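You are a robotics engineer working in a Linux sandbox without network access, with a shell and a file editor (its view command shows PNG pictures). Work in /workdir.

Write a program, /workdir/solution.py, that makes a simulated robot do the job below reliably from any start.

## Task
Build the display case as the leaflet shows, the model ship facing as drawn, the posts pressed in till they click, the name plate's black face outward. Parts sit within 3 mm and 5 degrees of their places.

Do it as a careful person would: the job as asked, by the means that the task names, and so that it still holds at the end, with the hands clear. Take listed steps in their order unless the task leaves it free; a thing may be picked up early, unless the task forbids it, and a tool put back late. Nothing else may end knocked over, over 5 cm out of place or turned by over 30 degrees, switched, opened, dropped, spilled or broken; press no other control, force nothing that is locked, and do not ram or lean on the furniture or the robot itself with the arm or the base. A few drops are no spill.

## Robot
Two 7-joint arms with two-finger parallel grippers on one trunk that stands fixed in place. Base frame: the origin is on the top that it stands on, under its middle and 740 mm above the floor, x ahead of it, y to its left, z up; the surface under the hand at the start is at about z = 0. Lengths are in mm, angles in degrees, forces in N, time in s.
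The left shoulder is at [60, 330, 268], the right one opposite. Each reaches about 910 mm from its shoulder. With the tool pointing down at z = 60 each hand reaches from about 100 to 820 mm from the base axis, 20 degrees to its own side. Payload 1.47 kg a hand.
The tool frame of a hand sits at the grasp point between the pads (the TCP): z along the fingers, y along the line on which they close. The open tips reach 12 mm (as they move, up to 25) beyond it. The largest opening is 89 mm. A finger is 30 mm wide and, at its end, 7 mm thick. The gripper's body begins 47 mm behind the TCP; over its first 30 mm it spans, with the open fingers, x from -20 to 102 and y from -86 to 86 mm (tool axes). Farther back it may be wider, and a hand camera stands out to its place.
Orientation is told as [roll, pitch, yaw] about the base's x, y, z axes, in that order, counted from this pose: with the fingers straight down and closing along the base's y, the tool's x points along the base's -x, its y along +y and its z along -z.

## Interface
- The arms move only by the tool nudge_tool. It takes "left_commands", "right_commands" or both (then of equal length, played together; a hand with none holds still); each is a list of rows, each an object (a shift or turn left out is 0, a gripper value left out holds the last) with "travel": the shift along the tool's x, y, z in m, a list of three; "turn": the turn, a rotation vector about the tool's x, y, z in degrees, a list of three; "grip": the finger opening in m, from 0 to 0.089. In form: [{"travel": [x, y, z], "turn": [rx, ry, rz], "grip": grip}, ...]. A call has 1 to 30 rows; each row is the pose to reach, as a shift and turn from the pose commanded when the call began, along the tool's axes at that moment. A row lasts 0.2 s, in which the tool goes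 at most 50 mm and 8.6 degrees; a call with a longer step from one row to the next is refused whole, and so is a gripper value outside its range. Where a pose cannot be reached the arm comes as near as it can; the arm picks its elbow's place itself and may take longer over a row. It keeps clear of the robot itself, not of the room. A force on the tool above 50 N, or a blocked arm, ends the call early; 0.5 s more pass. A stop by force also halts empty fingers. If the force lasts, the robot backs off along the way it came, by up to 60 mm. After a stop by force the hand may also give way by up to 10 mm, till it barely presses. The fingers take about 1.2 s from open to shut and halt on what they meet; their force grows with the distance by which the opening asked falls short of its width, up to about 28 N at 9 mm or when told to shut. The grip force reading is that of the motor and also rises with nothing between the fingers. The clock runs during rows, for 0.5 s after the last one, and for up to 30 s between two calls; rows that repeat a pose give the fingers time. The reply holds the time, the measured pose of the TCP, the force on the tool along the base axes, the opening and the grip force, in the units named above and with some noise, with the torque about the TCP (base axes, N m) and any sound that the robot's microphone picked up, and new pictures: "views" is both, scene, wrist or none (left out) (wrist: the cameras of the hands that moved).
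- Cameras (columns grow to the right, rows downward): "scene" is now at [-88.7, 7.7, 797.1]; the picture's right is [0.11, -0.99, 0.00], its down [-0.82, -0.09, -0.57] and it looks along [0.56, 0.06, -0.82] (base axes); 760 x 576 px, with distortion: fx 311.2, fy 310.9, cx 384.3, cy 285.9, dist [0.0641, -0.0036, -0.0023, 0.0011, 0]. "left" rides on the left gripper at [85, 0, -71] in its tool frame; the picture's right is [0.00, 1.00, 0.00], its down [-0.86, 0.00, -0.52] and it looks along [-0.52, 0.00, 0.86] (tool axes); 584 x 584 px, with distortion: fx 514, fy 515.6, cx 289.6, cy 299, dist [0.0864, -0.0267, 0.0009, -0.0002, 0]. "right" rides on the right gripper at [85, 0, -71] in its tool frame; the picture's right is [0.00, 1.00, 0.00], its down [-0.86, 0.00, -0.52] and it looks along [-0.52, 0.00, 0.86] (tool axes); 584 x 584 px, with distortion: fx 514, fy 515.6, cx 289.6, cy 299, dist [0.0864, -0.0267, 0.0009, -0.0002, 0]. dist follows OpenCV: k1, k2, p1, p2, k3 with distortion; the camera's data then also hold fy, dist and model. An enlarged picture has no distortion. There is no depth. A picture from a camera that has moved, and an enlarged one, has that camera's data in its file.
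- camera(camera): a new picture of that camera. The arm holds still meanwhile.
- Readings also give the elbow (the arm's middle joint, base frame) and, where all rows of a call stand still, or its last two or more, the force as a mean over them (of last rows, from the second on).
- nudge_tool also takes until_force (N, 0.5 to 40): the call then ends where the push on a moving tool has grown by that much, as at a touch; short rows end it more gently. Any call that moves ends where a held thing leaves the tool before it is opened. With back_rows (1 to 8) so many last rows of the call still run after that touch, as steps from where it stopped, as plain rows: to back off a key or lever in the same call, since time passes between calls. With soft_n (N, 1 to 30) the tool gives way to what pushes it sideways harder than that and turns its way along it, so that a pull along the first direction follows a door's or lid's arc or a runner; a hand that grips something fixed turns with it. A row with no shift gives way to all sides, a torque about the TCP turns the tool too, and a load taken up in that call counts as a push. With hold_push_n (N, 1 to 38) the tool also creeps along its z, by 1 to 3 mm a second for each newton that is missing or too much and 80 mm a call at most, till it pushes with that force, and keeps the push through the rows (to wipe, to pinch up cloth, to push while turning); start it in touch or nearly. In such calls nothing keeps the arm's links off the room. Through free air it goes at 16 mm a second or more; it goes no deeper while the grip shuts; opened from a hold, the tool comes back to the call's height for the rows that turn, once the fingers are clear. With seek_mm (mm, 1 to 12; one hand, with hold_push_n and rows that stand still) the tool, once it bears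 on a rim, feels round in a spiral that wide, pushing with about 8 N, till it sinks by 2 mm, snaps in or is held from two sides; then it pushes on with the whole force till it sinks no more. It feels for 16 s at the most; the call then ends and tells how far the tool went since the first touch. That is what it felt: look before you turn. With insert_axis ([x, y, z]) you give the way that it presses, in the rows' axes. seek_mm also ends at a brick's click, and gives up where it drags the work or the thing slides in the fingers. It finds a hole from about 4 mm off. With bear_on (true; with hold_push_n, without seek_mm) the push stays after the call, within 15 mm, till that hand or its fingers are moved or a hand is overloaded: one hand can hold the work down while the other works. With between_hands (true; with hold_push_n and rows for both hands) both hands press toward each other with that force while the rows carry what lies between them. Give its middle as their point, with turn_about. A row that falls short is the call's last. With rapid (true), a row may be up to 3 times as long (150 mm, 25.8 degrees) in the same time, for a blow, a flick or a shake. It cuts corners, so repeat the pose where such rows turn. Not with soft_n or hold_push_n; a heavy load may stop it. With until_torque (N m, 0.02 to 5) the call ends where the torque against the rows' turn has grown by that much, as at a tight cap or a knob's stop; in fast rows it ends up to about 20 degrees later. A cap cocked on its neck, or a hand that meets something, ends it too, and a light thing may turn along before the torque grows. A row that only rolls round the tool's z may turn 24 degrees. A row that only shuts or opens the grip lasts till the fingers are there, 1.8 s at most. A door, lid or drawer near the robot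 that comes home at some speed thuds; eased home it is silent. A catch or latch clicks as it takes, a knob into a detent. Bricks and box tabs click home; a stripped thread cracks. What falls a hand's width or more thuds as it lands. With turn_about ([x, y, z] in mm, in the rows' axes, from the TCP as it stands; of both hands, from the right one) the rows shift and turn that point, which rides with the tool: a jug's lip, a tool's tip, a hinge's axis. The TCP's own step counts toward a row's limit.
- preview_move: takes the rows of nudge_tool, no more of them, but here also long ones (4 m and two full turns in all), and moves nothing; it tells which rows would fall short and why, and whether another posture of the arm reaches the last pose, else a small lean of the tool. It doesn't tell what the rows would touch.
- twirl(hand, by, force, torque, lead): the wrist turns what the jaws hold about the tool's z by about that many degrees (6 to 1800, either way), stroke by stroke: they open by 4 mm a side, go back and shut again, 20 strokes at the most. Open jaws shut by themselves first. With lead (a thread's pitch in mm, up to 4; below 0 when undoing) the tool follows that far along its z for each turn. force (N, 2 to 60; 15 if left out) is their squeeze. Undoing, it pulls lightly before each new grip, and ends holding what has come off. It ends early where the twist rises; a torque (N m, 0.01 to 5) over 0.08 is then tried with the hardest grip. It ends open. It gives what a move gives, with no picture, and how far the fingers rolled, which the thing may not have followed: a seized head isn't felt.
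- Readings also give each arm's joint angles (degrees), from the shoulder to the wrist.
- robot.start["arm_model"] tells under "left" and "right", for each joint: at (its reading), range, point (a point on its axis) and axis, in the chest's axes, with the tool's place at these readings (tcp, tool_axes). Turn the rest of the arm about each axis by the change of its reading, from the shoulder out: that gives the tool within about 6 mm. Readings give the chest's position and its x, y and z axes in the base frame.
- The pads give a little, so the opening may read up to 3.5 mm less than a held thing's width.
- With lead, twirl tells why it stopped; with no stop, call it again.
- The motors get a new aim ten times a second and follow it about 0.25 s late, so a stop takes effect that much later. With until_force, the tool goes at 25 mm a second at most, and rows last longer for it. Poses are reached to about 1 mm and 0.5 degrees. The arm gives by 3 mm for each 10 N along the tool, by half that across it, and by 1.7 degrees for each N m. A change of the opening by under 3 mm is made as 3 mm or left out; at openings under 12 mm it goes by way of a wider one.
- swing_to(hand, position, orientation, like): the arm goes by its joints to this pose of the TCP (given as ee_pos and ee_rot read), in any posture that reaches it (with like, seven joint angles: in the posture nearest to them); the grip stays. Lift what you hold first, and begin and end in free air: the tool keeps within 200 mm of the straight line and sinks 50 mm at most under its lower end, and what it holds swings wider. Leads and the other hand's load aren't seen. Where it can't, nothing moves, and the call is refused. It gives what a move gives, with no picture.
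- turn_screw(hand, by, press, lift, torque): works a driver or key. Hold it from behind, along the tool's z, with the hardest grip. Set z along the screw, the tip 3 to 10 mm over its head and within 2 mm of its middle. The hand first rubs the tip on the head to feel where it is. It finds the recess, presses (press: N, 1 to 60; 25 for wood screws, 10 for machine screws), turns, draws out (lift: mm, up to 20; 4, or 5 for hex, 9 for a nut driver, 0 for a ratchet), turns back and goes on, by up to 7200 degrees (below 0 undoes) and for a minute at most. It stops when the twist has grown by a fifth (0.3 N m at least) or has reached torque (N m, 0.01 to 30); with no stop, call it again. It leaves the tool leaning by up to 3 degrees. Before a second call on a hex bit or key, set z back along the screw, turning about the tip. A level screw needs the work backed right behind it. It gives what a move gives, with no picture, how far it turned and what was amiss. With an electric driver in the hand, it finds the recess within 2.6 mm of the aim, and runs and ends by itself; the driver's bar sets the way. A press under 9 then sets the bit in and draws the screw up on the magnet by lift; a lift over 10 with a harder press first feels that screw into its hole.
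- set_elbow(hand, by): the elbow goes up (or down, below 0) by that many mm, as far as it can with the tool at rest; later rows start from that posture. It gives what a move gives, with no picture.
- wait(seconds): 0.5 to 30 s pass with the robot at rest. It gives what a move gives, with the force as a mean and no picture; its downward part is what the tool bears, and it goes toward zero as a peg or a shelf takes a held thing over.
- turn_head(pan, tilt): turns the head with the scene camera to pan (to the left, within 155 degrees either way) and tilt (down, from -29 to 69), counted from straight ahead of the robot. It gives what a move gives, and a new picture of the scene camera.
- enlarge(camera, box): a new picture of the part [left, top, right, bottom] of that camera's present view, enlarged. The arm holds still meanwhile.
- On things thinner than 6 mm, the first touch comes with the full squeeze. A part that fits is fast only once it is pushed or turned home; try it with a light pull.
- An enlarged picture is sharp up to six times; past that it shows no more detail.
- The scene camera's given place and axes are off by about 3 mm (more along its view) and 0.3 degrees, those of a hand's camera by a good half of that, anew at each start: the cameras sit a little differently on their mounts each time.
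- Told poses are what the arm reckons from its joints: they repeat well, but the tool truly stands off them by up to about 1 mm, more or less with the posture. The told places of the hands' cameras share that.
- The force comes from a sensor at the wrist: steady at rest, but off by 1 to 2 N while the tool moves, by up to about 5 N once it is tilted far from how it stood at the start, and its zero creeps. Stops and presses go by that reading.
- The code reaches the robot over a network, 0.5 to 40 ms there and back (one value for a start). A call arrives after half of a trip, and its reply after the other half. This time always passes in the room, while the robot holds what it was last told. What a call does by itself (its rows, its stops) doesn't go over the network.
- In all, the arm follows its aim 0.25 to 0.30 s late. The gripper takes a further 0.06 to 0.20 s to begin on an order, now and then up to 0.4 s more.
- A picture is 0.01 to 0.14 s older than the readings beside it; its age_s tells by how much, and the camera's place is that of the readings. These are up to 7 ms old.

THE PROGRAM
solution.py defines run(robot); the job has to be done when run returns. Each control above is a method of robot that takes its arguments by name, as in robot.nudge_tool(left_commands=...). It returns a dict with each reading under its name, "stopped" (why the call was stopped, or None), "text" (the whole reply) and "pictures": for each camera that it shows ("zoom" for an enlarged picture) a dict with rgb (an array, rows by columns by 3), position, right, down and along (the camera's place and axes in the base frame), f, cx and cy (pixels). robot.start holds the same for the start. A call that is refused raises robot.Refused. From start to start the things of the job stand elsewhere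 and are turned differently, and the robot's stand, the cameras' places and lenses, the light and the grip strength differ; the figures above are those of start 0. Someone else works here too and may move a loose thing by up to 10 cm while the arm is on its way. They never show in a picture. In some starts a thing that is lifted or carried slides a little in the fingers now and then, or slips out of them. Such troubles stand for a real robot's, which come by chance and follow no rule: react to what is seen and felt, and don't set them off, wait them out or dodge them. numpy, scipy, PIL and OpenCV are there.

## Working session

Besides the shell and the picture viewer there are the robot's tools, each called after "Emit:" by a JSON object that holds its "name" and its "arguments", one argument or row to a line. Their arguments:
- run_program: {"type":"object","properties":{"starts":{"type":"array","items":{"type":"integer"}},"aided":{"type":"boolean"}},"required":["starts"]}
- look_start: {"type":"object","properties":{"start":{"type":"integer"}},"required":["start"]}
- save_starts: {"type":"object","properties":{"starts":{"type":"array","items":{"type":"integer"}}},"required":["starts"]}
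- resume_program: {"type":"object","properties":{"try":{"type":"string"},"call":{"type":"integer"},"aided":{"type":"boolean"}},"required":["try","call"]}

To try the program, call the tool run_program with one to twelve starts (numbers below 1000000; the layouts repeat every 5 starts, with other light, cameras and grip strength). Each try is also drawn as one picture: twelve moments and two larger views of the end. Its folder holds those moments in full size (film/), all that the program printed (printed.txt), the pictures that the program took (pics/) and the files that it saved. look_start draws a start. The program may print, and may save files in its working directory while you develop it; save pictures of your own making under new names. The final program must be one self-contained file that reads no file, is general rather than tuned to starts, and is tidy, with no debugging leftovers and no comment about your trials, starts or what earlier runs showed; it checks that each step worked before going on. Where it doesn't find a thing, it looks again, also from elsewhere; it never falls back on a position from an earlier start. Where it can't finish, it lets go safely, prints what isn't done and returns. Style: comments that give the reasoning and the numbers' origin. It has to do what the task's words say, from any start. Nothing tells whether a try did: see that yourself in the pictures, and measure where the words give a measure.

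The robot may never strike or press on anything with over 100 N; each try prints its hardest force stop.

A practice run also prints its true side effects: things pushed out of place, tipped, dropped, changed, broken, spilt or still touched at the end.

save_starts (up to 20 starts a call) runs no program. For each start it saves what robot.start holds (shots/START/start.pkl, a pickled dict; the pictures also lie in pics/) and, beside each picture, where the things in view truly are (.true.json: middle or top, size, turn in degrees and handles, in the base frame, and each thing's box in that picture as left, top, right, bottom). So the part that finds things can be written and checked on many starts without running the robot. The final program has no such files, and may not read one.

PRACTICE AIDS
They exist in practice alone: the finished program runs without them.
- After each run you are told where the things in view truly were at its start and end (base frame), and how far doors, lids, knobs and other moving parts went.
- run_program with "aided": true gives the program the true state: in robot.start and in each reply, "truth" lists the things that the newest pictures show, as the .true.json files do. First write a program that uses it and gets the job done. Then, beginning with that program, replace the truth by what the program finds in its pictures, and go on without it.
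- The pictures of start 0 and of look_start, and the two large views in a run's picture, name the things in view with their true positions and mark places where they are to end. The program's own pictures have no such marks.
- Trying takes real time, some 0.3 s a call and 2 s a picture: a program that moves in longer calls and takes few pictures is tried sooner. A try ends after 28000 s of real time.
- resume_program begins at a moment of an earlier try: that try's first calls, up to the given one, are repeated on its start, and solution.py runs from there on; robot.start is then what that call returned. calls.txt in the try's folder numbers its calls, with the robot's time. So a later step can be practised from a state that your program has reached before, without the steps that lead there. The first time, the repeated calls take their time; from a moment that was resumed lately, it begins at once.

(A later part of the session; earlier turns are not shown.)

```bash
cd /workdir; cat dev/p1_geom.py dev/p2_arm.py
```

```text
import contextlib
import copy
import dataclasses
import functools
import itertools
import re

import cv2
import numpy as np
from scipy.spatial.transform import Rotation

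UP = np.array([0.0, 0.0, 1.0])
TOOL_DOWN = np.diag([-1.0, 1.0, -1.0])      # the tool's axes at roll = pitch = yaw = 0


class Mishap(Exception):
    """A step went wrong; the message says how. It may be tried again."""


class Hopeless(Mishap):
    """A mishap that another try would not mend."""


# ---------------------------------------------------------------- poses (4 x 4 matrices, mm)

def pose(place=(0, 0, 0), axes=None):
    T = np.eye(4)
    T[:3, 3] = place
    if axes is not None:
        T[:3, :3] = axes
    return T


def turned(vector):
    """Axes turned by a rotation vector in degrees."""
    return Rotation.from_rotvec(np.asarray(vector, float), degrees=True).as_matrix()


def turn_of(axes):
    return Rotation.from_matrix(axes[:3, :3]).as_rotvec(degrees=True)


def upright(x, y, z, yaw):
    return pose((x, y, z), turned((0, 0, yaw)))


def hand_down(x, y, z, yaw, lean=0.0):
    """Fingers down. At yaw 0 the camera is on the -x side; lean tips the wrist to that side."""
    return pose((x, y, z), turned((0, 0, yaw)) @ turned((0, -lean, 0)) @ TOOL_DOWN)


def offset(six):
    return pose(six[:3], turned(six[3:6]))


def shifted(T, by):
    return pose(T[:3, 3] + by, T[:3, :3])


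def at_height(T, z):
    return shifted(T, UP * (z - T[2, 3]))


def backed(T, by):
    """The tool's pose drawn back along its fingers."""
    return T @ pose((0, 0, -by))


def raised(T, z):
    """The tool's pose with the fingers straight down, lifted to height z if it is lower."""
    return hand_down(*T[:2, 3], max(T[2, 3], z), yaw_of(T) + 180)


def apply(T, points):
    return np.asarray(points, float) @ T[:3, :3].T + T[:3, 3]


def inv(T):
    return pose(-T[:3, :3].T @ T[:3, 3], T[:3, :3].T)


def yaw_of(T):
    return np.degrees(np.arctan2(T[1, 0], T[0, 0]))


def lean_of(T):
    """The angle between the tool's fingers and straight down."""
    return np.degrees(np.arccos(np.clip(-T[2, 2], -1, 1)))


def wrap(angle, period=360.0):
    return (angle + period / 2) % period - period / 2


def gap(A, B):
    """Distance (mm) and angle (degrees) between two poses."""
    return (np.linalg.norm(A[:3, 3] - B[:3, 3]),
            np.linalg.norm(turn_of(A[:3, :3].T @ B[:3, :3])))


# ---------------------------------------------------------------- boxes: (low, high) corners, in space with a pose before them

def boxed(half_x, half_y, low, high, x=0.0, y=0.0):
    return (x - half_x, y - half_y, low), (x + half_x, y + half_y, high)


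def set_at(T, boxes, margin=0.0):
    return [(T, np.subtract(low, margin), np.add(high, margin)) for low, high in boxes]


def depth_in(boxes, points):
    """How deep each point lies in any of the boxes; below 0, how far outside them all."""
    places = ((apply(inv(T), points), low, high) for T, low, high in boxes)
    return np.max([np.minimum(local - low, high - local).min(1) for local, low, high in places], axis=0)


def free_way(movers, standing, way, start=-150.0):
    """How far the movers, coming from start, get along the unit vector way before they meet a box.

    Two boxes overlap while they do so along all their axes and the cross products of these."""
    def spans(boxes):
        axes = np.array([T[:3, :3].T for T, _, _ in boxes])
        low, high = np.array([box[1:] for box in boxes], float).transpose(1, 0, 2)
        middles = np.einsum("ni,nij->nj", (low + high) / 2, axes) + [T[:3, 3] for T, _, _ in boxes]
        return middles, axes, axes * (high - low)[..., None] / 2

    (a, axes_a, half_a), (b, axes_b, half_b) = spans(movers), spans(standing)
    axes_a, axes_b = np.broadcast_arrays(axes_a[:, None], axes_b[None])
    crossed = np.cross(axes_a[:, :, :, None], axes_b[:, :, None]).reshape(len(a), len(b), 9, 3)
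    tests = np.concatenate([axes_a, axes_b, crossed], 2).swapaxes(2, 3)
    reach = np.abs(half_a[:, None] @ tests).sum(2) + np.abs(half_b[None] @ tests).sum(2) + 1e-5
    apart, speed = ((b[None] - a[:, None])[:, :, None] @ tests)[:, :, 0], way @ tests
    speed[np.abs(speed) < 1e-9] = 1e-9
    enter, leave = np.sort([(apart - reach) / speed, (apart + reach) / speed], 0)
    enter, leave = enter.max(-1), leave.min(-1)
    return enter[(enter < leave) & (leave > start)].min(initial=np.inf)


# ---------------------------------------------------------------- one arm

TOUCHED = "on the row's line"        # the reply's words for a call that until_force has ended
MOUNT = pose((85, 0, -70.7), turned((0, -31.13, 0)) @ turned((0, 0, 90)))     # a hand's camera, nominally


def fingertip(width):
    """How far the tips reach beyond the TCP at this opening: they swing forward as they close."""
    return np.interp(width, (25, 40, 62, 70, 89), (25.1, 24.3, 20.7, 18.7, 12.6))


def hand_boxes(width, opening):
    """Boxes round all that a hand takes up while it closes from opening to width, as the cameras show it."""
    tip, stroke = fingertip(width), (opening - width) / 2
    fingers = [boxed(half_x, (thick + stroke) / 2, -75, tip - back, y=side * (width + thick + stroke) / 2)
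               for side in (-1, 1) for half_x, thick, back in ((15, 7, 0), (10, 13, 5), (12, 28, 33), (12, 42, 52))]
    links = boxed(10, width / 2, -47, tip - 33)
    body = [boxed(20, 58, -80, -47), boxed(32, 58, -130, -80), boxed(10, 20, -112, -80, x=-38), boxed(45, 45, -280, -130)]
    camera = [boxed(17, 21, -100, -62, x=86), boxed(25, 5, -115, -85, x=52)]
    return [*fingers, links, *body, *camera]


class Arm:
    def __init__(self, robot, side):
        self.robot, self.side = robot, side
        self.sign = 1 if side == "left" else -1
        model = robot.start["arm_model"][side]
        chest = pose(robot.start["chest position"], np.array(robot.start["chest axes"]).T)
        self.zero = np.array(model["at"])
        self.range = np.array(model["range"])
        self.points = apply(chest, model["point"])
        self.axes = np.array(model["axis"]) @ chest[:3, :3].T
        tool = Rotation.from_matrix(np.array(model["tool_axes"]).T).as_matrix()
        self.tool0 = chest @ pose(model["tcp"], tool)
        self.shoulder = self.points[0]
        self.parking = hand_down(450, self.sign * 420, 330, 180)    # clear of the other arm and of the scene camera's view
        self.mount = MOUNT
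        self.calibrated = False
        self.clicks = 0
        self.pinch = 0.0        # the opening when the fingers last closed on a part
        self.read(robot.start)
        self.forget_aim()

    def read(self, reply):
        s = self.side
        axes = Rotation.from_euler("xyz", reply[s + "_ee_rot"], degrees=True).as_matrix()
        self.T = pose(reply[s + "_ee_pos"], axes @ TOOL_DOWN)
        self.force = np.array(reply[s + "_contact_force"])
        self.torque = np.array(reply[s + "_torque"])
        self.width = reply[s + "_grip_width"]
        self.joints = np.array(reply[s + "_joint angles"])
        self.clicks += bool(re.search(r"heard:.*(snap|click)", reply.get("text", "")))

    @property
    def z(self):
        return self.T[2, 3]

    # -- kinematics

    def forward(self, joints):
        """The tool's pose and its Jacobian (mm and degrees per degree) at these joint angles."""
        M, points, axes = np.eye(4), [], []
        for point, axis, by in zip(self.points, self.axes, joints - self.zero):
            points.append(apply(M, point))
            axes.append(M[:3, :3] @ axis)
            R = turned(axis * by)
            M = M @ pose(point - R @ point, R)
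        T, axes = M @ self.tool0, np.array(axes)
        return T, np.hstack([np.radians(np.cross(axes, T[:3, 3] - points)), axes]).T

    def posture(self, T):
        """Joint angles for T with the elbow on top, or None out of reach.

        A high elbow keeps the links over everything on the table and away from the walls. The
        shoulder's housing juts out inward at 270 mm, the height of the leaflet's top corners;
        with joint 1 at 18 degrees or more it is turned away from them."""
        bearing = self.bearing(T)
        inward = -self.sign * bearing
        first = max(inward, min(18.0, inward + 30))
        roll = wrap(yaw_of(T) - bearing)
        q = np.array([first, 0, inward - first, 110, 0, 70, self.sign * roll])
        for _ in range(40):
            now, J = self.forward(q)
            miss = np.r_[T[:3, 3] - now[:3, 3], turn_of(T[:3, :3] @ now[:3, :3].T)]
            if np.abs(miss).max() < 0.2:
                q[6] = wrap(q[6])
                return q
            J = J[:, 1:]
            step = np.linalg.solve(J.T @ J + 0.01 * np.eye(6), J.T @ miss)
            q[1:] += step * min(1.0, 25 / np.abs(step).max())
        return None

    def ease(self, T):
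        """Degrees that the tightest joint has to spare at T; below 0 where T is out of reach."""
        q = self.posture(T)
        if q is None:
            return -1.0
        spare = np.minimum(q - self.range[:, 0], self.range[:, 1] - q)
        spare[3] = min(spare[3], q[3] - 28)     # the arm is stretched out at 23 degrees
        spare[1] = min(spare[1], 3 * (q[1] + 49))       # leaning back, the upper arm leaves the table's space
        if q[0] > 30:                           # reaching across, a low upper arm nears the leaflet's corner
            spare[1] = min(spare[1], 58 - q[1])
        return spare.min()

    def bearing(self, T):
        """The direction from the shoulder to T, seen from above."""
        out = T[:3, 3] - self.shoulder
        return np.degrees(np.arctan2(out[1], out[0]))

    # -- motion

    def rows(self, poses, grip=None, **options):
        """Play these poses of the tool (base frame) as the rows of one call; tells why it stopped."""
        steps = [inv(self.aim) @ T for T in poses]
        rows = [{"travel": (S[:3, 3] / 1000).tolist(), "turn": turn_of(S).tolist()} for S in steps]
        if grip is not None:
            for row in rows:
                row["grip"] = grip / 1000
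        try:
            reply = self.robot.nudge_tool(**{self.side + "_commands": rows}, **options)
        except self.robot.Refused as refusal:
            raise Mishap(refusal) from None
        self.read(reply)
        self.follow_aim(poses[-1], reply["stopped"], "hold_push_n" in options)
        return reply["stopped"]

    def forget_aim(self):
        self.aim, self.doubt = self.T, np.diag([1.0] * 3 + [0.2] * 3) ** 2

    def follow_aim(self, asked, stopped, pushed):
        """Keep track of the commanded pose, from which rows count but which no reading tells.

        The tool stands up to 0.5 mm and 0.25 degrees off it, and 0.25 degrees make 1.3 mm on a
        way of 300 mm. So a Kalman filter averages the readings after moves through free air."""
        way = asked[:3, 3] - self.aim[:3, 3]
        length = np.linalg.norm(way)
        far, angle = gap(self.T, asked)
        touched = stopped and TOUCHED in stopped and length > 0
        if not touched and not pushed and (stopped or far > 8 or angle > 3):
            return self.forget_aim()
        lever = np.eye(6)
        lever[:3, 3:] = np.radians(np.cross(np.eye(3), way)).T
        self.doubt = lever @ self.doubt @ lever.T + np.diag([0.03] * 3 + [0.004] * 3) ** 2
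        self.aim = asked
        miss = np.r_[self.T[:3, 3] - asked[:3, 3], turn_of(self.T[:3, :3] @ asked[:3, :3].T)]
        if pushed:
            self.aim = shifted(asked, miss[:3])
            self.doubt[:3, :3] += np.eye(3) * 3.0 ** 2
        elif touched:
            self.aim = shifted(asked, way * (way @ miss[:3]) / length ** 2)
            self.doubt[:3, :3] += np.outer(way, way) / length ** 2
        elif length > 3 and np.linalg.norm(self.force) < 2.0:
            gain = self.doubt @ np.linalg.inv(self.doubt + np.diag([0.35] * 3 + [0.35] * 3) ** 2)
            fix = gain @ miss
            self.aim = pose(asked[:3, 3] + fix[:3], turned(fix[3:]) @ asked[:3, :3])
            self.doubt = self.doubt - gain @ self.doubt

    def along_line(self, T, shares):
        D = inv(self.aim) @ T
        return [self.aim @ pose(D[:3, 3] * s, turned(turn_of(D) * s)) for s in shares]

    def rows_needed(self, T, step):
        far, angle = gap(self.aim, T)
        return int(np.ceil(max(far / step, angle / 8, 1e-6)))       # a row may turn 8.6 degrees

    def line(self, T, step=40.0):
        """One straight move that starts and ends gently, so that a held part is not flung.

        A push leaves the commanded pose up to 10 mm deeper than the tool, so the move after it
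        ends short and takes a second go."""
        for _ in range(2):
            n = self.rows_needed(T, step)
            speeds = np.r_[0.35, 0.7, np.ones(n - 1), 0.6, 0.25] if n > 1 else np.ones(1)
            stopped = self.rows(self.along_line(T, np.cumsum(speeds) / speeds.sum()))
            if stopped:
                raise Mishap(stopped)
            if gap(self.T, T)[0] < 4:
                return
        raise Mishap(f"the {self.side} hand fell short of {np.round(T[:3, 3])}")

    def touch(self, T, force, step=5.0):
        """Go slowly toward T till the tool meets that force (N); tells whether it did."""
        n = min(self.rows_needed(T, step), 30)
        stopped = self.rows(self.along_line(T, np.arange(1, n + 1) / n), until_force=force)
        if stopped and TOUCHED not in stopped:
            raise Mishap(stopped)
        if not stopped and gap(self.T, T)[0] > 12:
            raise Mishap(f"the {self.side} hand fell short of {np.round(T[:3, 3])}")
        return bool(stopped)

    def press(self, force):
        self.rows([self.aim] * 4, hold_push_n=force)

    def grip(self, width):
        self.rows([self.aim], width)

    def go(self, T, step=40.0):
        """A straight move of any length; the wrist turns the way that joint 7 has room for."""
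        start, q = self.aim, self.posture(T)
        if q is None:
            raise Mishap(f"the {self.side} hand cannot reach {np.round(T[:3, 3])}")
        if max(gap(start, T)) < 0.1:
            return
        about = self.sign * (q[6] - self.joints[6]) + wrap(self.bearing(T) - self.bearing(start))
        spin = about + wrap(yaw_of(T) - yaw_of(start) - about)
        lean = turn_of(start[:3, :3].T @ turned((0, 0, -spin)) @ T[:3, :3])
        way = T[:3, 3] - start[:3, 3]
        legs = int(np.ceil(max(np.linalg.norm(way) / step / 22, abs(spin) / 150, 1e-6)))    # 30 rows a call
        for s in np.arange(1, legs + 1) / legs:
            axes = turned((0, 0, spin * s)) @ start[:3, :3] @ turned(lean * s)
            self.line(pose(start[:3, 3] + way * s, axes), step)

    def swing(self, T):
        """Go to T by the joints, which also sets a drifted elbow right again; tells whether the arm did."""
        q = self.posture(T)
        if q is None:
            return False
        angles = Rotation.from_matrix(T[:3, :3] @ TOOL_DOWN).as_euler("xyz", degrees=True)
        try:
            reply = self.robot.swing_to(hand=self.side, position=T[:3, 3].tolist(),
                                        orientation=angles.tolist(), like=q.tolist())
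        except self.robot.Refused:
            return False
        self.read(reply)
        self.forget_aim()
        if reply["stopped"]:
            raise Mishap(reply["stopped"])
        return True

    def look(self):
        """A picture of the hand's camera, once the arm has settled.

        The camera's told place lies up to 1 mm beside where the TCP's reading puts it. Moves go by
        the latter, so the place is taken from it; the camera's axes are the finer ones."""
        self.read(self.robot.wait(seconds=0.8))
        view = View(self.robot.camera(camera=self.side)["pictures"][self.side])
        self.T = pose(self.T[:3, 3], view.T[:3, :3] @ MOUNT[:3, :3].T)
        view.T, view.doubt = self.T @ self.mount, 0.0 if self.calibrated else 3.0
        view.blockers = fingers(self.T, self.width)
        return view
```

```bash
cd /workdir; cat dev/p3_see.py
```

```text
# ---------------------------------------------------------------- fitting edges to pictures

class View:
    """A picture with its camera."""

    def __init__(self, picture):
        axes = np.array([picture["right"], picture["down"], picture["along"]], float).T
        self.T = pose(picture["position"], Rotation.from_matrix(axes).as_matrix())
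        self.f = np.array([picture["f"], picture.get("fy") or picture["f"]])
        self.centre = np.array([picture["cx"], picture["cy"]])
        self.dist = picture.get("dist")
        self.doubt = 5.0        # mm by which the camera may stand off its told place, along its view
        self.blockers = []      # boxes in the base frame that hide what lies behind
        self.rgb = cv2.GaussianBlur(np.asarray(picture["rgb"], np.float32), (0, 0), 0.6)
        self.flows = {}

    @property
    def eye(self):
        return self.T[:3, 3]

    def pixels(self, points, T=None):
        p = apply(inv(self.T if T is None else T), points)
        depth = np.maximum(p[..., 2], 1.0)
        x, y = np.clip(p[..., 0] / depth, -2, 2), np.clip(p[..., 1] / depth, -2, 2)
        if self.dist is not None:
            k1, k2, p1, p2 = self.dist[:4]
            r = x * x + y * y
            s = 1 + k1 * r + k2 * r * r
            x, y = (x * s + 2 * p1 * x * y + p2 * (r + 2 * x * x),
                    y * s + p1 * (r + 2 * y * y) + 2 * p2 * x * y)
        return np.stack([x, y], -1) * self.f + self.centre

    def shows(self, points, margin=4, blockers=()):
        """Which points lie in the picture, with nothing known in front of them."""
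        uv = self.pixels(points)
        seen = ((uv >= margin) & (uv <= np.array(self.rgb.shape[1::-1]) - 1 - margin)).all(-1)
        rays = np.reshape(points - self.eye, (-1, 3)).T
        for T, *corners in [*self.blockers, *blockers]:
            a, b = (np.array(corners) - (self.eye - T[:3, 3]) @ T[:3, :3])[..., None] / (T[:3, :3].T @ rays + 1e-9)
            enter, leave = np.minimum(a, b).max(0), np.maximum(a, b).min(0)
            seen &= ~((enter < leave) & (enter < 1) & (leave > 0)).reshape(seen.shape)
        return seen

    def slopes(self, blur):
        """The picture's edges as vectors of twice their angle, so that light-dark equals dark-light."""
        level = cv2.GaussianBlur(np.log(self.rgb + 20), (0, 0), blur)
        dx, dy = (cv2.Sobel(level, -1, *d) / 8 for d in ((1, 0), (0, 1)))
        return np.dstack([(dx * dx - dy * dy).mean(2), (2 * dx * dy).mean(2)])

    def flow(self):
        """The slopes, with strong and faint edges counting nearly alike."""
        flow = self.slopes(0.7)
        size = np.linalg.norm(flow, axis=2, keepdims=True) + 1e-12
        return flow / size * np.sqrt(size) / (np.sqrt(size) + 3 * FAINT)

    def blurred_flow(self, blur):
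        if blur not in self.flows:
            self.flows[blur] = cv2.GaussianBlur(self.flow, (0, 0), blur)
        return self.flows[blur]

    def tinted(self):
        """The view without its brightness and with its tints six times as strong.

        Shadows and the racks' edges fade from it, and a clear pane stands out."""
        view = copy.copy(self)
        view.__dict__.pop("flow", None)
        view.flows = {}
        level = cv2.GaussianBlur(np.log(self.rgb + 20), (0, 0), 1.0)
        view.rgb = 500 * np.exp(6 * (level - level.mean(2, keepdims=True)))
        return view

    def sample(self, uv, picture=None):
        grid = np.asarray(uv, np.float32).reshape(len(uv), -1, 2)
        values = cv2.remap(self.rgb if picture is None else picture, grid[..., 0], grid[..., 1], cv2.INTER_LINEAR,
                           borderMode=cv2.BORDER_REPLICATE)
        return values.reshape(np.shape(uv)[:-1] + (-1,))


def ring(points):
    return [(np.array(a, float), np.array(b, float)) for a, b in zip(points, [*points[1:], points[0]])]


def frame_edges(x, y, half_x, half_y, z):
    return ring([(x + sx * half_x, y + sy * half_y, z) for sx, sy in ((-1, -1), (1, -1), (1, 1), (-1, 1))])


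def box_edges(low, high, eye, outline_only=False):
    """The edges of a box that face the eye (given in the box's frame)."""
    bounds, edges = np.array([low, high], float), []
    facing = np.array([eye < bounds[0], eye > bounds[1]])
    for k, i, j in ((0, 1, 2), (1, 2, 0), (2, 0, 1)):
        for si in (0, 1):
            for sj in (0, 1):
                faces = int(facing[si, i]) + int(facing[sj, j])
                if faces == 1 or (faces == 2 and not outline_only):
                    ends = bounds.copy()
                    ends[:, i], ends[:, j] = bounds[si, i], bounds[sj, j]
                    edges.append((ends[0], ends[1]))
    return edges


def edge_points(view, T, shape, spacing=5.0):
    """Points along the shape's visible edges, some pixels apart, with the edges' directions.

    An edge gets 16 points at most, or a few long ones that lie on a wrong line would outvote the
    short ones that show it."""
    edges, solids = shape(apply(inv(T), view.eye))
    edges = np.reshape(edges, (-1, 2, 3))
    lengths = np.linalg.norm(np.diff(view.pixels(apply(T, edges)), axis=1), axis=(1, 2))
    counts = np.minimum(lengths / spacing, 16).astype(int)
    a, b = np.repeat(edges, counts, axis=0).swapaxes(0, 1)
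    points = a + (b - a) * np.array([(i + 1) / (n + 1) for n in counts for i in range(n)])[:, None]
    along = (b - a) / np.linalg.norm(b - a, axis=1, keepdims=True)
    # A solid is shrunk by 0.4 mm, or it would hide its own edges.
    own = [(T, np.array(low) + 0.4, np.array(high) - 0.4) for low, high in solids]
    seen = view.shows(apply(T, points), blockers=own)
    return points[seen], along[seen]


def projected(view, T, points, along):
    """The points' pixels, with the picture's directions along and across their edges."""
    uv = view.pixels(apply(T, points))
    tangent = view.pixels(apply(T, points + 0.5 * along)) - uv
    tangent /= np.linalg.norm(tangent, axis=1, keepdims=True) + 1e-9
    return uv, tangent, tangent[:, ::-1] * (1, -1)


def edge_match(view, T, points, along, reach):
    """For each model point the best picture edge across it: pixel, normal and strength."""
    uv, tangent, normal = projected(view, T, points, along)
    steps = np.arange(-np.ceil(reach) - 1.5, np.ceil(reach) + 1.6, 0.5)
    grid = (uv[:, None, None] + steps[None, :, None, None] * normal[:, None, None]
            + np.arange(-2, 3)[None, None, :, None] * tangent[:, None, None])
    profile = view.sample(grid).mean(2)
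    # Relative to the brightness an edge is equally strong in any light; 20 tames grain in the dark.
    profile /= profile.mean(1, keepdims=True) + 20
    slope = np.sqrt(((profile[:, 3:] - profile[:, :-3]) ** 2).mean(-1)) / 1.5
    steps = (steps[3:] + steps[:-3]) / 2
    peak = (slope[:, 1:-1] >= slope[:, :-2]) & (slope[:, 1:-1] > slope[:, 2:])
    worth = peak * np.sqrt(slope[:, 1:-1]) * np.exp(-0.5 * (steps[1:-1] / reach) ** 2)
    k, i = worth.argmax(1) + 1, np.arange(len(uv))
    left, top, right = slope[i, k - 1], slope[i, k], slope[i, k + 1]
    across = steps[k] + 0.25 * (right - left) / np.maximum(2 * top - left - right, 1e-6) * peak.any(1)
    return uv + across[:, None] * normal, normal, top * peak.any(1)


FAINT = 0.012       # least slope of an edge (share of the brightness per pixel); grain stays under it


def fit(views, T, shape, freedom, reaches=(5, 3, 2, 1.5), pivot=np.eye(4), lens=(0,) * 6, trust=0.0):
    """Shift and turn T till the shape's edges lie on those in the pictures.

    freedom and lens are the expected sizes of the six corrections to the thing (in the frame
    pivot, which is given in the thing's) and to the camera's mount; reaches are the pixels to
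    search in each round. Gives the pose, its support from 0 to 1, and the mount's correction.
    trust is the support that counts for a way of shifting of which the pictures show nothing."""
    sigma = np.array([*freedom, *lens], float)
    free, x = np.flatnonzero(sigma), np.zeros(12)

    def placed(x):
        return T @ pivot @ offset(x[:6]) @ inv(pivot)

    def misses(x):
        return np.concatenate([
            ((view.pixels(apply(placed(x), points), view.T @ offset(x[6:])) - uv) * normal).sum(1)
            for view, points, uv, normal, _ in matches])

    for reach in reaches:
        matches = []
        for view in views:
            moved = copy.copy(view)
            moved.T = view.T @ offset(x[6:])
            points, along = edge_points(moved, placed(x), shape)
            if len(points):
                matches.append((view, points, *edge_match(moved, placed(x), points, along, reach)))
        if sum(len(m[1]) for m in matches) < 12:
            return T, trust, np.eye(4)
        strength = np.concatenate([m[4] for m in matches])
        miss = misses(x)
        J = np.array([(misses(x + 0.01 * np.eye(12)[k]) - miss) / 0.01 for k in free]).T
        step = np.zeros(len(free))
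        for scale in np.array([1.0, 0.6, 0.35, 0.25, 0.25]) * reach:
            # Neighbouring points err alike, so each counts as if good to 1.5 px only.
            weight = np.minimum(strength / (4 * FAINT), 1) / (1 + ((miss + J @ step) / scale) ** 2) / 1.5 ** 2
            step = -np.linalg.solve(J.T @ (J * weight[:, None]) + np.diag(sigma[free] ** -2.0),
                                    J.T @ (weight * miss) + x[free] / sigma[free] ** 2)
        x[free] += step
    # The support is the share of points borne out, taken for the way of shifting that has least:
    # a thing that was pushed lengthwise still has its long edges in place.
    near = max(0.9, 0.25 * views[0].f[0] / np.linalg.norm(placed(x)[:3, 3] - views[0].eye))    # pixels, or 0.25 mm
    borne = (np.abs(miss + J @ step) < near) * np.clip((strength - FAINT) / (2 * FAINT), 0, 1)
    ways = J[:, :2] / (np.linalg.norm(J[:, :2], axis=1, keepdims=True) + 1e-9)
    shares = np.linalg.solve(ways.T @ ways + 2 * np.eye(2), ways.T @ (ways * borne[:, None]) + 2 * trust * np.eye(2))
    return placed(x), np.linalg.eigvals(shares).real.min(), offset(x[6:])


def likeness(view, T, shape, shifts=np.zeros((1, 3))):
    """For each shift of T, how well (0 to 1) the picture's edges run along the shape's."""
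    points, along = edge_points(view, T, shape, spacing=4.0)
    if not len(points):
        return np.zeros(len(shifts))
    nx, ny = projected(view, T, points, along)[2].T
    flow = view.sample(view.pixels(apply(T, points) + shifts[:, None]), view.flow)
    return np.maximum(flow[..., 0] * (nx * nx - ny * ny) + flow[..., 1] * 2 * nx * ny, 0).mean(1)


def sweep(view, poses, shape, ways, count=4):
    """The likeliest places of the shape: any of the poses, shifted by up to both ways (vectors, mm) to and fro."""
    step = 1.5 * np.linalg.norm(poses[0][:3, 3] - view.eye) / view.f[0]      # an edge is some 3 pixels wide
    shares = [np.linspace(-1, 1, 2 * int(np.ceil(np.linalg.norm(way) / step)) + 1) for way in ways]
    shifts = np.stack(np.meshgrid(*shares), -1).reshape(-1, 2) @ np.array(ways, float)
    scores = np.array([likeness(view, T, shape, shifts) for T in poses])
    best = []
    for _ in range(count):
        i, j = np.unravel_index(scores.argmax(), scores.shape)
        best.append(shifted(poses[i], shifts[j]))
        scores[:, np.linalg.norm(shifts - shifts[j], axis=1) < 2.5 * step] = -1
    return best


def rectangles(view, half_x, half_y, z, middle, radius, count=4):
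    """Likely poses (foot at height 0) of a level rectangle at height z, within radius of middle.

    The picture is redrawn as seen from above; for each turn the edges along the four sides of
    the rectangle are summed at all places at once."""
    span = radius + np.hypot(half_x, half_y)
    cell = max(span / 250, min(half_y / 8, 2.0))
    n = int(span / cell)
    steps = np.arange(-n, n + 1) * cell
    x, y = np.meshgrid(steps, steps)
    points = np.stack([x + middle[0], y + middle[1], np.full_like(x, z)], -1)
    shown = cv2.erode(view.shows(points).astype(np.float32), np.ones((3, 3)))
    plan = cv2.GaussianBlur(np.log(view.sample(view.pixels(points)) + 20), (0, 0), 0.8)
    found = []
    for yaw in np.arange(0, 90, 2.5):
        M = cv2.getRotationMatrix2D((n, n), float(yaw), 1)
        known, level = (cv2.warpAffine(a, M, x.shape) for a in (shown, plan))
        dx, dy = (np.sqrt(cv2.transform(cv2.Sobel(level, -1, *d) ** 2, np.ones((1, 3)) / 3)) / 8
                  for d in ((1, 0), (0, 1)))
        # Edges count up to a slope of 0.05 a cell, so that a long faint one outweighs a short bright one.
        across_x = cv2.dilate(np.clip((dx - dy) / 0.05, 0, 1) * known, np.ones((1, 3)))
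        across_y = cv2.dilate(np.clip((dy - dx) / 0.05, 0, 1) * known, np.ones((3, 1)))
        for a, b, quarter in ((half_x, half_y, 0), (half_y, half_x, 90)):
            a, b = round(a / cell), round(b / cell)

            def round_the_sides(of_x, of_y):
                of_x, of_y = cv2.blur(of_x, (1, 2 * b + 1)), cv2.blur(of_y, (2 * a + 1, 1))
                return (np.roll(of_x, a, 1) + np.roll(of_x, -a, 1) + np.roll(of_y, b, 0) + np.roll(of_y, -b, 0))

            score = round_the_sides(across_x, across_y) / (round_the_sides(known, known) + 1)
            score[np.hypot(x, y) > radius] = 0
            for _ in range(2):
                i, j = np.unravel_index(score.argmax(), score.shape)
                place = turned((0, 0, yaw))[:2, :2] @ (steps[j], steps[i]) + middle[:2]
                found.append((score[i, j], upright(*place, 0, yaw + quarter)))
                score[max(i - b // 2, 0):i + b // 2, max(j - b // 2, 0):j + b // 2] = 0
    best = []
    for score, T in sorted(found, key=lambda f: -f[0]):
        if score > 0 and len(best) < count and all(
                gap(T, B)[0] > 5 * cell or abs(wrap(yaw_of(T) - yaw_of(B), 180)) > 9 for B in best):
            best.append(T)
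    return best


def strange_edges(view, slopes, known):
    """The slopes as unit vectors, at 0.4 of that where they run along an edge of a known (pose, shape)."""
    flow = cv2.GaussianBlur(slopes, (0, 0), 1.0)
    flow /= np.linalg.norm(flow, axis=2, keepdims=True) + 2 * FAINT ** 2
    expected = np.zeros_like(flow)
    for T, shape in known:
        for a, b in shape(apply(inv(T), view.eye))[0]:
            uv = view.pixels(apply(T, np.linspace(a, b, 6)))
            angle = 2 * np.arctan2(*(uv[-1] - uv[0])[::-1])
            cv2.polylines(expected, [np.int32(uv.round())], False, (-np.cos(angle), -np.sin(angle)), 5)
    return cv2.GaussianBlur(flow * (1 - 0.6 * np.maximum((flow * expected).sum(2, keepdims=True), 0)), (0, 0), 1.3)


def edge_field(views, flows, points):
    """For each point in space a matrix M: d M d tells how well the pictures show an edge of direction d there."""
    def outer(a, b):
        return np.float32(a[..., :, None] * b[..., None, :]).reshape(*a.shape[:-1], 9)

    field, seen = 0, 1.0
    for view, flow in zip(views, flows):
        ray = points - view.eye
        down = np.cross(ray, view.T[:3, 0])
        right = np.cross(down, ray)
        down, right = (way / np.linalg.norm(way, axis=-1, keepdims=True) for way in (down, right))
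        shown = view.shows(points)[..., None]
        flow = view.sample(view.pixels(points), flow) * shown
        field = field + flow[..., :1] * (outer(down, down) - outer(right, right)) - 2 * flow[..., 1:] * outer(right, down)
        seen = seen + shown
    return np.float32(field / seen)


def hunt(views, flows, shape, middle, attitudes, around, radius=105.0, count=120):
    """Likely poses of a shape that lies in one of the attitudes, with its middle within radius of around.

    Space is cut into cells of 3 mm. For each attitude the field is summed along the shape's edges,
    at all places at once that have its lowest point up to 27 mm over the table."""
    cell, levels, pad = 3.0, 10, 30
    n = int(radius / cell)
    steps = np.arange(-n - pad, n + pad + 1) * cell
    z, x, y = np.meshgrid(np.arange(levels + 2 * pad) * cell, steps + around[0], steps + around[1], indexing="ij")
    grid = np.stack([x, y, z], -1)
    field = np.array([edge_field(views, flows, layer) for layer in grid])
    best = np.zeros((levels + pad, 2 * n + 1, 2 * n + 1), np.float32)
    which = np.zeros(best.shape, int)
    for k, R in enumerate(attitudes):
        cells = {}      # by the direction of the edge that runs through them
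        for view in views:
            for a, b in (np.array(shape(R.T @ (view.eye - around) + middle)[0]) - middle) @ R.T / cell:
                length = np.linalg.norm(b - a)
                shares = np.linspace(0, 1, 2 * int(np.clip(length / 2, 1, 10)) + 1)[1::2, None]
                way = tuple((np.outer(b - a, b - a).ravel() / length ** 2).round(2))
                cells.setdefault(way, set()).update(map(tuple, np.int32((a + (b - a) * shares).round()).tolist()))
        heights = [h for group in cells.values() for _, _, h in group]
        low, score = -min(heights), 0
        for way, group in cells.items():
            along = np.tensordot(field[:levels + low + max(heights)], np.float32(way), 1)
            total = sum(along[low + h:, pad + i:, pad + j:][:levels, :2 * n + 1, :2 * n + 1] for i, j, h in group)
            # A geometric mean, so that edges of all directions must be there, not just a long line.
            score = score + np.log(np.maximum(total / len(group), 0) + 0.02) * len(group) ** 0.5
        score = np.exp(score / sum(len(group) ** 0.5 for group in cells.values()))
        which[low:low + levels][score > best[low:low + levels]] = k
        best[low:low + levels] = np.maximum(best[low:low + levels], score)
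    best *= 1 - 0.3 * np.hypot(*np.meshgrid(steps[pad:-pad], steps[pad:-pad])) / radius     # in doubt, the nearer one
    found = []
    for _ in range(count):
        h, i, j = np.unravel_index(best.argmax(), best.shape)
        found.append(pose(grid[h, pad + i, pad + j], attitudes[which[h, i, j]]) @ pose(-middle))
        best[max(h - 2, 0):h + 3, max(i - 2, 0):i + 3, max(j - 2, 0):j + 3] = 0
    return found


def hone(views, T, shape, middle, spread):
    """A fit that is free in all six ways, from a pose that may be off by spread (mm and degrees).

    fit alone would take a neighbouring edge for the right one. So random poses are tried first,
    in rounds that narrow down, on pictures that get sharper."""
    random = np.random.default_rng(0)
    for scale in 0.7 ** np.arange(6):
        tries = random.normal(size=(400, 6)) * spread * scale
        axes = T[:3, :3] @ turned(tries[:, 3:])
        score = np.zeros(len(tries))
        for view in views:
            points, along = edge_points(view, T, shape)
            if len(points):
                nx, ny = projected(view, T, points, along)[2].T
                uv = view.pixels((points - middle) @ axes.swapaxes(1, 2) + apply(T, middle) + tries[:, None, :3])
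                flow = view.sample(uv, view.blurred_flow(2.5 * scale))
                score += (flow[..., 0] * (nx * nx - ny * ny) + flow[..., 1] * 2 * nx * ny).sum(1)
        step = tries[np.argsort(-score)[:4]].mean(0)
        T = pose(apply(T, middle) + step[:3], T[:3, :3] @ turned(step[3:])) @ pose(-middle)
    return fit(views, T, shape, (2, 2, 2, 3, 3, 3), (3, 2, 1.5), inv(T) @ pose(apply(T, middle)))[:2]


def glassiness(views, T, shape, middle):
    """The share of the outline where tinted views are as much bluer within as a clear pane makes them.

    That is by about 0.3; a green tray on the table differs by 1.6."""
    steps = [0.0]
    for view in views:
        points, along = edge_points(view, T, shape)
        if len(points):
            uv, _, normal = projected(view, T, points, along)
            inward = 2.5 * normal * np.sign(((view.pixels(apply(T, middle)) - uv) * normal).sum(1, keepdims=True))
            steps += list(np.log(view.sample(uv + inward) / view.sample(uv - inward)) @ (-1, 0, 1))
    return np.mean(np.abs(np.array(steps) - 0.45) < 0.35)
```

```bash
cd /workdir; cat dev/p4_parts.py
```

```text
# ---------------------------------------------------------------- the kit
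# Sizes are in mm, measured on the kit's parts in pictures from several sides. Each thing's frame
# lies in the middle of its foot, x along its length. A shape takes the eye's place in that frame
# and gives the edges to be seen from there and the boxes of the thing that may hide them.

def chain(*points):
    return ring(points)[:-1]


def crosswise(half_y, *profile):
    """Edges along y at these (x, z)."""
    return [chain((x, -half_y, z), (x, half_y, z))[0] for x, z in profile]


HOLES = [(-62, 49), (62, 49), (-62, -35), (62, -35)]        # in the plinth, whose front is at -y
PLINTH_SLOTS = [boxed(31, 2.3, 14, 22, y=-56), *(boxed(5.5, 5.5, 10, 22, x, y) for x, y in HOLES)]
SOCKETS = (-72, -24, 24, 72)        # along the post rack
POST_RACK = boxed(86, 12, 5, 20, y=112)
PANE_RACKS = [boxed(half, 7, 5, top, y=y) for y, half, top in
              ((85, 64.5, 21), (42, 64.5, 21), (-1, 44.5, 21), (-44, 44.5, 21), (-87, 36, 15))]


def mouths(slots):
    return [edge for (x0, y0, _), (x1, y1, z) in slots for edge in ring([(x0, y0, z), (x1, y0, z), (x1, y1, z), (x0, y1, z)])]


def plinth_shape(eye):
    return box_edges(*boxed(80, 67, 0, 22), eye), []


def plinth_marks(eye):
    """The slot and the holes, which tell the plinth's front from its back."""
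    return mouths(PLINTH_SLOTS), []


def rack_shape(racks, slots):
    return lambda eye: ([edge for rack in racks for edge in box_edges(*rack, eye)] + mouths(slots), racks)


def tray_shape(half_x, half_y, racks):
    """The rim is under 3 mm thick; with both its edges in the shape, neither is taken for the other."""
    def shape(eye):
        rim = box_edges(*boxed(half_x, half_y, 0, 9), eye, outline_only=True)
        edges, solids = racks(eye)
        return rim + frame_edges(0, 0, half_x - 2.8, half_y - 2.8, 9) + edges, solids
    return shape


def posts_in_rack(eye):
    return [edge for x in SOCKETS for edge in box_edges(*boxed(7, 7, 20, 110, x, 112), eye, outline_only=True)], []


def ship_shape(eye):
    """The ship's nose points along x."""
    edges = crosswise(8, (-32, 48.1), (16, 48.1), (25.6, 37.5), (40.1, 30.7)) + crosswise(14, (-32, 28.9))
    edges += frame_edges(0, 0, 16, 16, 4.5) + (crosswise(14, (-32, 26)) if eye[0] < -32 else [])
    for s in (-1, 1):
        y = 8 * s
        edges += chain((-32, y, 28.9), (-32, y, 48.1), (16, y, 48.1), (25.6, y, 37.5), (40.1, y, 30.7))
        edges += chain((-15, 24 * s, 27.8), (16, y, 27.8))          # the wing
        aside = np.cross((1, 0, 0), eye - (0, 19.3 * s, 32.5))      # a round engine's outline shifts with the eye
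        for by in (4 * aside / np.linalg.norm(aside), -4 * aside / np.linalg.norm(aside)):
            edges += chain(by + (-32, 19.3 * s, 32.5), by + (-20, 19.3 * s, 32.5))
    hull = [boxed(24, 8, 26, 48, x=-8), boxed(4.8, 8, 28, 37.5, x=20.8), boxed(12, 8, 27, 30.5, x=28),
            boxed(5, 2, 47, 60, x=-28)]
    wings = [boxed(8.5, 24, 26, 28, x=-23.5), boxed(5, 21, 26, 28, x=-10), boxed(6, 15, 26, 28, x=1)]
    return edges, hull + wings


def post_shape(eye):
    """A square peg, a grooved shaft, and a top of four bevelled prongs round a core."""
    shaft = boxed(7, 7, 12, 101)
    edges = frame_edges(0, 0, 3, 3, 104) + frame_edges(0, 0, 5, 5, 0.6)
    edges += [(a, b) for a, b in box_edges(*shaft, eye, outline_only=True) if a[2] != b[2]]
    for x in (-1, 1):
        for y in (-1, 1):
            edges += chain((3 * x, 6 * y, 104), (6 * x, 6 * y, 104), (6 * x, 3 * y, 104))
            for z in (12, 101):
                edges += chain((2 * x, 7 * y, z), (7 * x, 7 * y, z)) if eye[1] * y > 7 else []
                edges += chain((7 * x, 2 * y, z), (7 * x, 7 * y, z)) if eye[0] * x > 7 else []
    return edges, [shaft, boxed(5, 5, 0, 13), boxed(6, 6, 100, 104)]


def fallen_post_shape(eye):
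    """Seen from the side, the faces mirror what is round them; the grooves and the peg stand out."""
    edges, solids = post_shape(eye)
    edges += [(a, b) for a, b in box_edges(*boxed(5, 5, 0.6, 12), eye, outline_only=True) if a[2] != b[2]]
    for side in (-1, 1):
        for lip in (-1.8, 1.8):
            edges += chain((7 * side, lip, 12), (7 * side, lip, 101)) if eye[0] * side > 7 + abs(eye[1]) / 3 else []
            edges += chain((lip, 7 * side, 12), (lip, 7 * side, 101)) if eye[1] * side > 7 + abs(eye[0]) / 3 else []
    return edges, solids


def plate_shape(eye):
    """A brass plate with bevelled edges and, on its front (-y), a black label."""
    edges = box_edges(*boxed(29.8, 1.3, 0.2, 24), eye, outline_only=True)
    label = ring([(-28.1, -1.5, 10), (28.1, -1.5, 10), (28.1, -1.5, 22), (-28.1, -1.5, 22)])
    return edges + (label if eye[1] < -1.5 else []), []


def plate_colours(views, T):
    """The share of the plate's faces that is seen dark where its label would be, and as brass elsewhere.

    Yellowness is 0.5 to 0.6 for brass, and 0.35 at most for the label, the trays, the table and the plinth."""
    x, z = (grid.ravel() for grid in np.meshgrid(np.arange(-27, 28, 3), np.arange(2, 23, 1.5)))
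    agree, area = 0.0, 1.0
    for view in views:
        eye = apply(inv(T), view.eye)
        points = apply(T, np.column_stack([x, np.full(len(x), 1.5 * np.sign(eye[1])), z]))
        red, green, blue = view.sample(view.pixels(points))[:, :3].T
        brass = (red + green - 2 * blue) / (red + green + 2 * blue + 20) > 0.42
        dark = ~brass & (green < max(0.65 * np.median(view.rgb[::8, ::8, 1]), 60))
        weight = view.shows(points) * (eye[1] / np.linalg.norm(eye)) ** 2      # a face seen aslant is blurred
        agree += weight @ np.where((eye[1] < 0) & (z > 10), dark, brass)
        area += weight.sum()
    return agree / area


def night_sky(views, T):
    """The share of the backdrop's face that is seen dark blue. Nothing else in the kit has more blue than green."""
    points = apply(T, [(x, 0, z) for x in range(-54, 55, 6) for z in range(4, 87, 6)])
    colours = np.concatenate([view.sample(view.pixels(points))[view.shows(points)] for view in views])
    return np.sum(colours[:, 2] > 1.1 * colours[:, 1]) / (len(colours) + 1)


def lid_shape(eye):
    """A dark skirt, seen through the clear top, and a round knob."""
    edges = box_edges(*boxed(73, 53, 0, 7), eye, outline_only=True)
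    for a, b in frame_edges(0, 0, 70, 50, 0):
        z = 0 if eye @ (a + b) < (a + b) @ (a + b) / 2 else 7      # a wall's inner face shows down to its foot
        edges.append((a + z * UP, b + z * UP))
    knob = ring([(10.8 * np.cos(t), 10.8 * np.sin(t), 29.6) for t in np.radians(np.arange(0, 360, 30))])
    return edges + knob, [boxed(9, 9, 9, 29)]


def fingers(T, width):
    """Boxes round all that the two fingers hide from their hand's camera."""
    return [(T, *boxed(15.5, thick / 2, -100, fingertip(width) - back, y=side * (width / 2 + thick / 2 + 0.5)))
            for side in (-1, 1) for thick, back in ((8, -1), (17, 19), (60, 50))]


def walls(half_x, half_y, thick, high):
    return ([boxed(half_x, thick / 2, 0, high, y=side * (half_y - thick / 2)) for side in (-1, 1)]
            + [boxed(thick / 2, half_y, 0, high, x=side * (half_x - thick / 2)) for side in (-1, 1)])


@dataclasses.dataclass(eq=False)
class Thing:
    """Something on the table."""
    name: str
    shape: object
    solids: list                # boxes round what is not clear
    top: tuple = None           # a level rectangle to find it by: half sizes, x of its middle, height
    marks: object = None        # a shape that tells its front from its back
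    slots: tuple = ()           # boxes in which a part may stand
    give: float = 0.5           # how far the height of its foot is in doubt
    holder: object = None       # the arm, tray or plinth that holds it, if any does
    local: object = None        # its pose in the holder's frame, else in the base frame

    @property
    def T(self):
        return self.local if self.holder is None else self.holder.T @ self.local


@dataclasses.dataclass(eq=False)
class Part(Thing):
    """A part of the case."""
    grasps: list = None         # the usual tool poses in its frame
    width: float = 0.0          # its size between the fingers in these
    seats: list = None          # its equally good poses in the plinth's frame
    depth: float = 0.0          # how deep it enters a seat
    # For taking it up where it has fallen:
    body: tuple = None          # a box round its main piece
    across: tuple = ()          # the axes along which the fingers can close on that anywhere
    spares: tuple = ()          # more grasps by which it can be seated
    tilts: list = None          # how it may lie: degrees about its x and y
    outline: object = None      # its shape then, if that differs
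    flips: tuple = ()           # the axes about which half a turn leaves it looking much the same
    colours: object = None      # tells from views how well its colours agree with a pose
    blur: tuple = (5, 5, 5)     # degrees about its axes by which a rough find may be off

    def __post_init__(self):
        self.home = self.holder, self.local
        self.middle = np.mean(self.body, 0)
        self.outline = self.outline or self.shape
        self.opening = min(self.width + 20, 72)
        # Carried at this height, its foot clears the posts by 35 mm (a slide may take 20 of them),
        # and the open fingers clear the lid's knob.
        self.clear = max(149 + self.grasps[0][2, 3], 195)
        self.rest = None            # the pose from which it was taken
        self.lost = False           # it is not where it was thought to be, or not held as its seat needs
        self.tried = []             # the hand's poses in which it was not caught since
        self.seat = None            # the seat that it is on its way to
        self.misses = 0             # how often it has landed on that seat's rim
        self.placed = False         # let go in that seat
        self.down = False           # felt to be all the way in

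    def flipped(self, T, axis):
        """The pose T turned half round one of the part's axes, through its middle."""
        return T @ pose(self.middle, turned(180 * np.eye(3)[axis])) @ pose(-self.middle)


def make_kit():
    """The plinth, the two trays, and the parts in the leaflet's order."""
    def tray(name, half_x, half_y, racks, slots, marks=None):
        inside = rack_shape(racks, slots)
        solids = [boxed(half_x, half_y, -20, 5), *walls(half_x, half_y, 2.8, 9)]
        solids += [(low - 25 * UP, high) for low, high in racks]
        return Thing(name, tray_shape(half_x, half_y, inside), solids, (half_x, half_y, 0, 9), marks or inside, slots)

    plinth = Thing("plinth", plinth_shape, [boxed(80, 67, -20, 22)], (80, 67, 0, 22), plinth_marks, PLINTH_SLOTS, give=0)
    post_tray = tray("post tray", 110, 140, [POST_RACK], [boxed(5.2, 5.2, 8, 20, x, 112) for x in SOCKETS], posts_in_rack)
    pane_tray = tray("pane tray", 100, 125, PANE_RACKS,
                     [boxed(high[0] - 5.8, 1.8, 8, high[2], y=high[1] - 7) for _, high in PANE_RACKS])

    # The closed fingers reach 25 mm past the TCP. Each grip is as deep as the part allows, so
    # that it can slide a little and still be held.
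    def from_above(x, z, yaws, leans=(0,)):
        return [hand_down(x, 0, z, yaw, lean) for yaw in yaws for lean in leans]

    def post(x, hole):
        body = boxed(7, 7, 0, 104)
        return Part("post", post_shape, [body], holder=post_tray, local=pose((x, 112, 8)),
                    grasps=from_above(0, 92, (90, 270)), width=14,
                    seats=[upright(*hole, 10, yaw) for yaw in (0, 90, 180, 270)], depth=12,
                    body=body, across=(0, 1), spares=from_above(0, 92, (0, 180)),
                    tilts=[(tilt, 0) for tilt in range(0, 91, 10)], outline=fallen_post_shape, flips=(0,), blur=(5, 5, 20))

    def pane(name, half, rack_y, x, y, yaw, clear=True):
        """The hand's camera sees a held pane only edge-on, so it has no shape and goes by its rack."""
        body = boxed(half, 1.5, 0, 90)
        return Part(name, None, [] if clear else [body], holder=pane_tray, local=pose((0, rack_y, 8)),
                    grasps=from_above(0, 78, (0, 180)), width=3,
                    seats=[upright(x, y, 22, yaw + turn) for turn in (0, 180)], depth=92,
                    body=body, across=(0, 1) if half < 42 else (1,),
                    tilts=[(tilt, 0) for tilt in range(0, 91, 10)] + [(0, 8), *itertools.product((70, 80, 90), (-10, 10))],
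                    outline=lambda eye: (box_edges(*body, eye, outline_only=True), []), colours=None if clear else night_sky)

    # Knocked over, the ship rests on its nose or its tail, tipped by 50 degrees.
    ship = Part("ship", ship_shape, [boxed(40, 24, 24, 38), boxed(34, 8, 24, 60), boxed(16, 16, 0, 24)], (24, 8, -8, 48),
                grasps=from_above(3, 56, (0, 180)), width=16, seats=[upright(0, 7, 16, 0)], depth=6,
                body=boxed(34, 8, 24, 48), spares=from_above(3, 56, (0, 180), (-25, 25)), tilts=[(0, 0), (0, 50), (0, -50)])
    lid = Part("lid", lid_shape, [*walls(73, 53, 5, 9), boxed(11, 11, 9, 30)], (73, 53, 0, 7),
               grasps=from_above(0, 38, (90, 270, 0, 180)), width=22,
               seats=[upright(0, 7, 107, yaw) for yaw in (0, 180)], depth=7,
               body=boxed(73, 53, 0, 10), tilts=[(0, 0), (9, 0), (0, 9)])
    # The plate is taken by its ends, with the wrist leaning 15 degrees to the black face's side (-y):
    # that keeps the gripper's body 10 mm off the lid and the fingertips 7 mm off the front pane.
    plate = Part("name plate", plate_shape, [boxed(30, 1.5, 0, 24)], holder=pane_tray, local=pose((0, -87, 8)),
                 grasps=[backed(hand_down(0, -4, 11.4, 90, 15), 21)], width=60, seats=[upright(0, -56, 14, 0)], depth=8,
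                 body=boxed(30, 1.5, 0, 24), across=(0, 1, 2),
                 tilts=[(tilt, by) for tilt in (0, 30, 60, 90) for by in (-15, 0, 15)], flips=(0, 1, 2),
                 colours=plate_colours, blur=(10, 10, 10))
    parts = [ship, *map(post, SOCKETS, HOLES),
             pane("star backdrop", 58.5, 85, 0, 49, 0, clear=False),
             pane("narrow pane", 38.5, -1, 62, 7, 90), pane("narrow pane", 38.5, -44, -62, 7, 90),
             pane("wide pane", 58.5, 42, 0, -35, 0), lid, plate]
    return plinth, post_tray, pane_tray, parts
```

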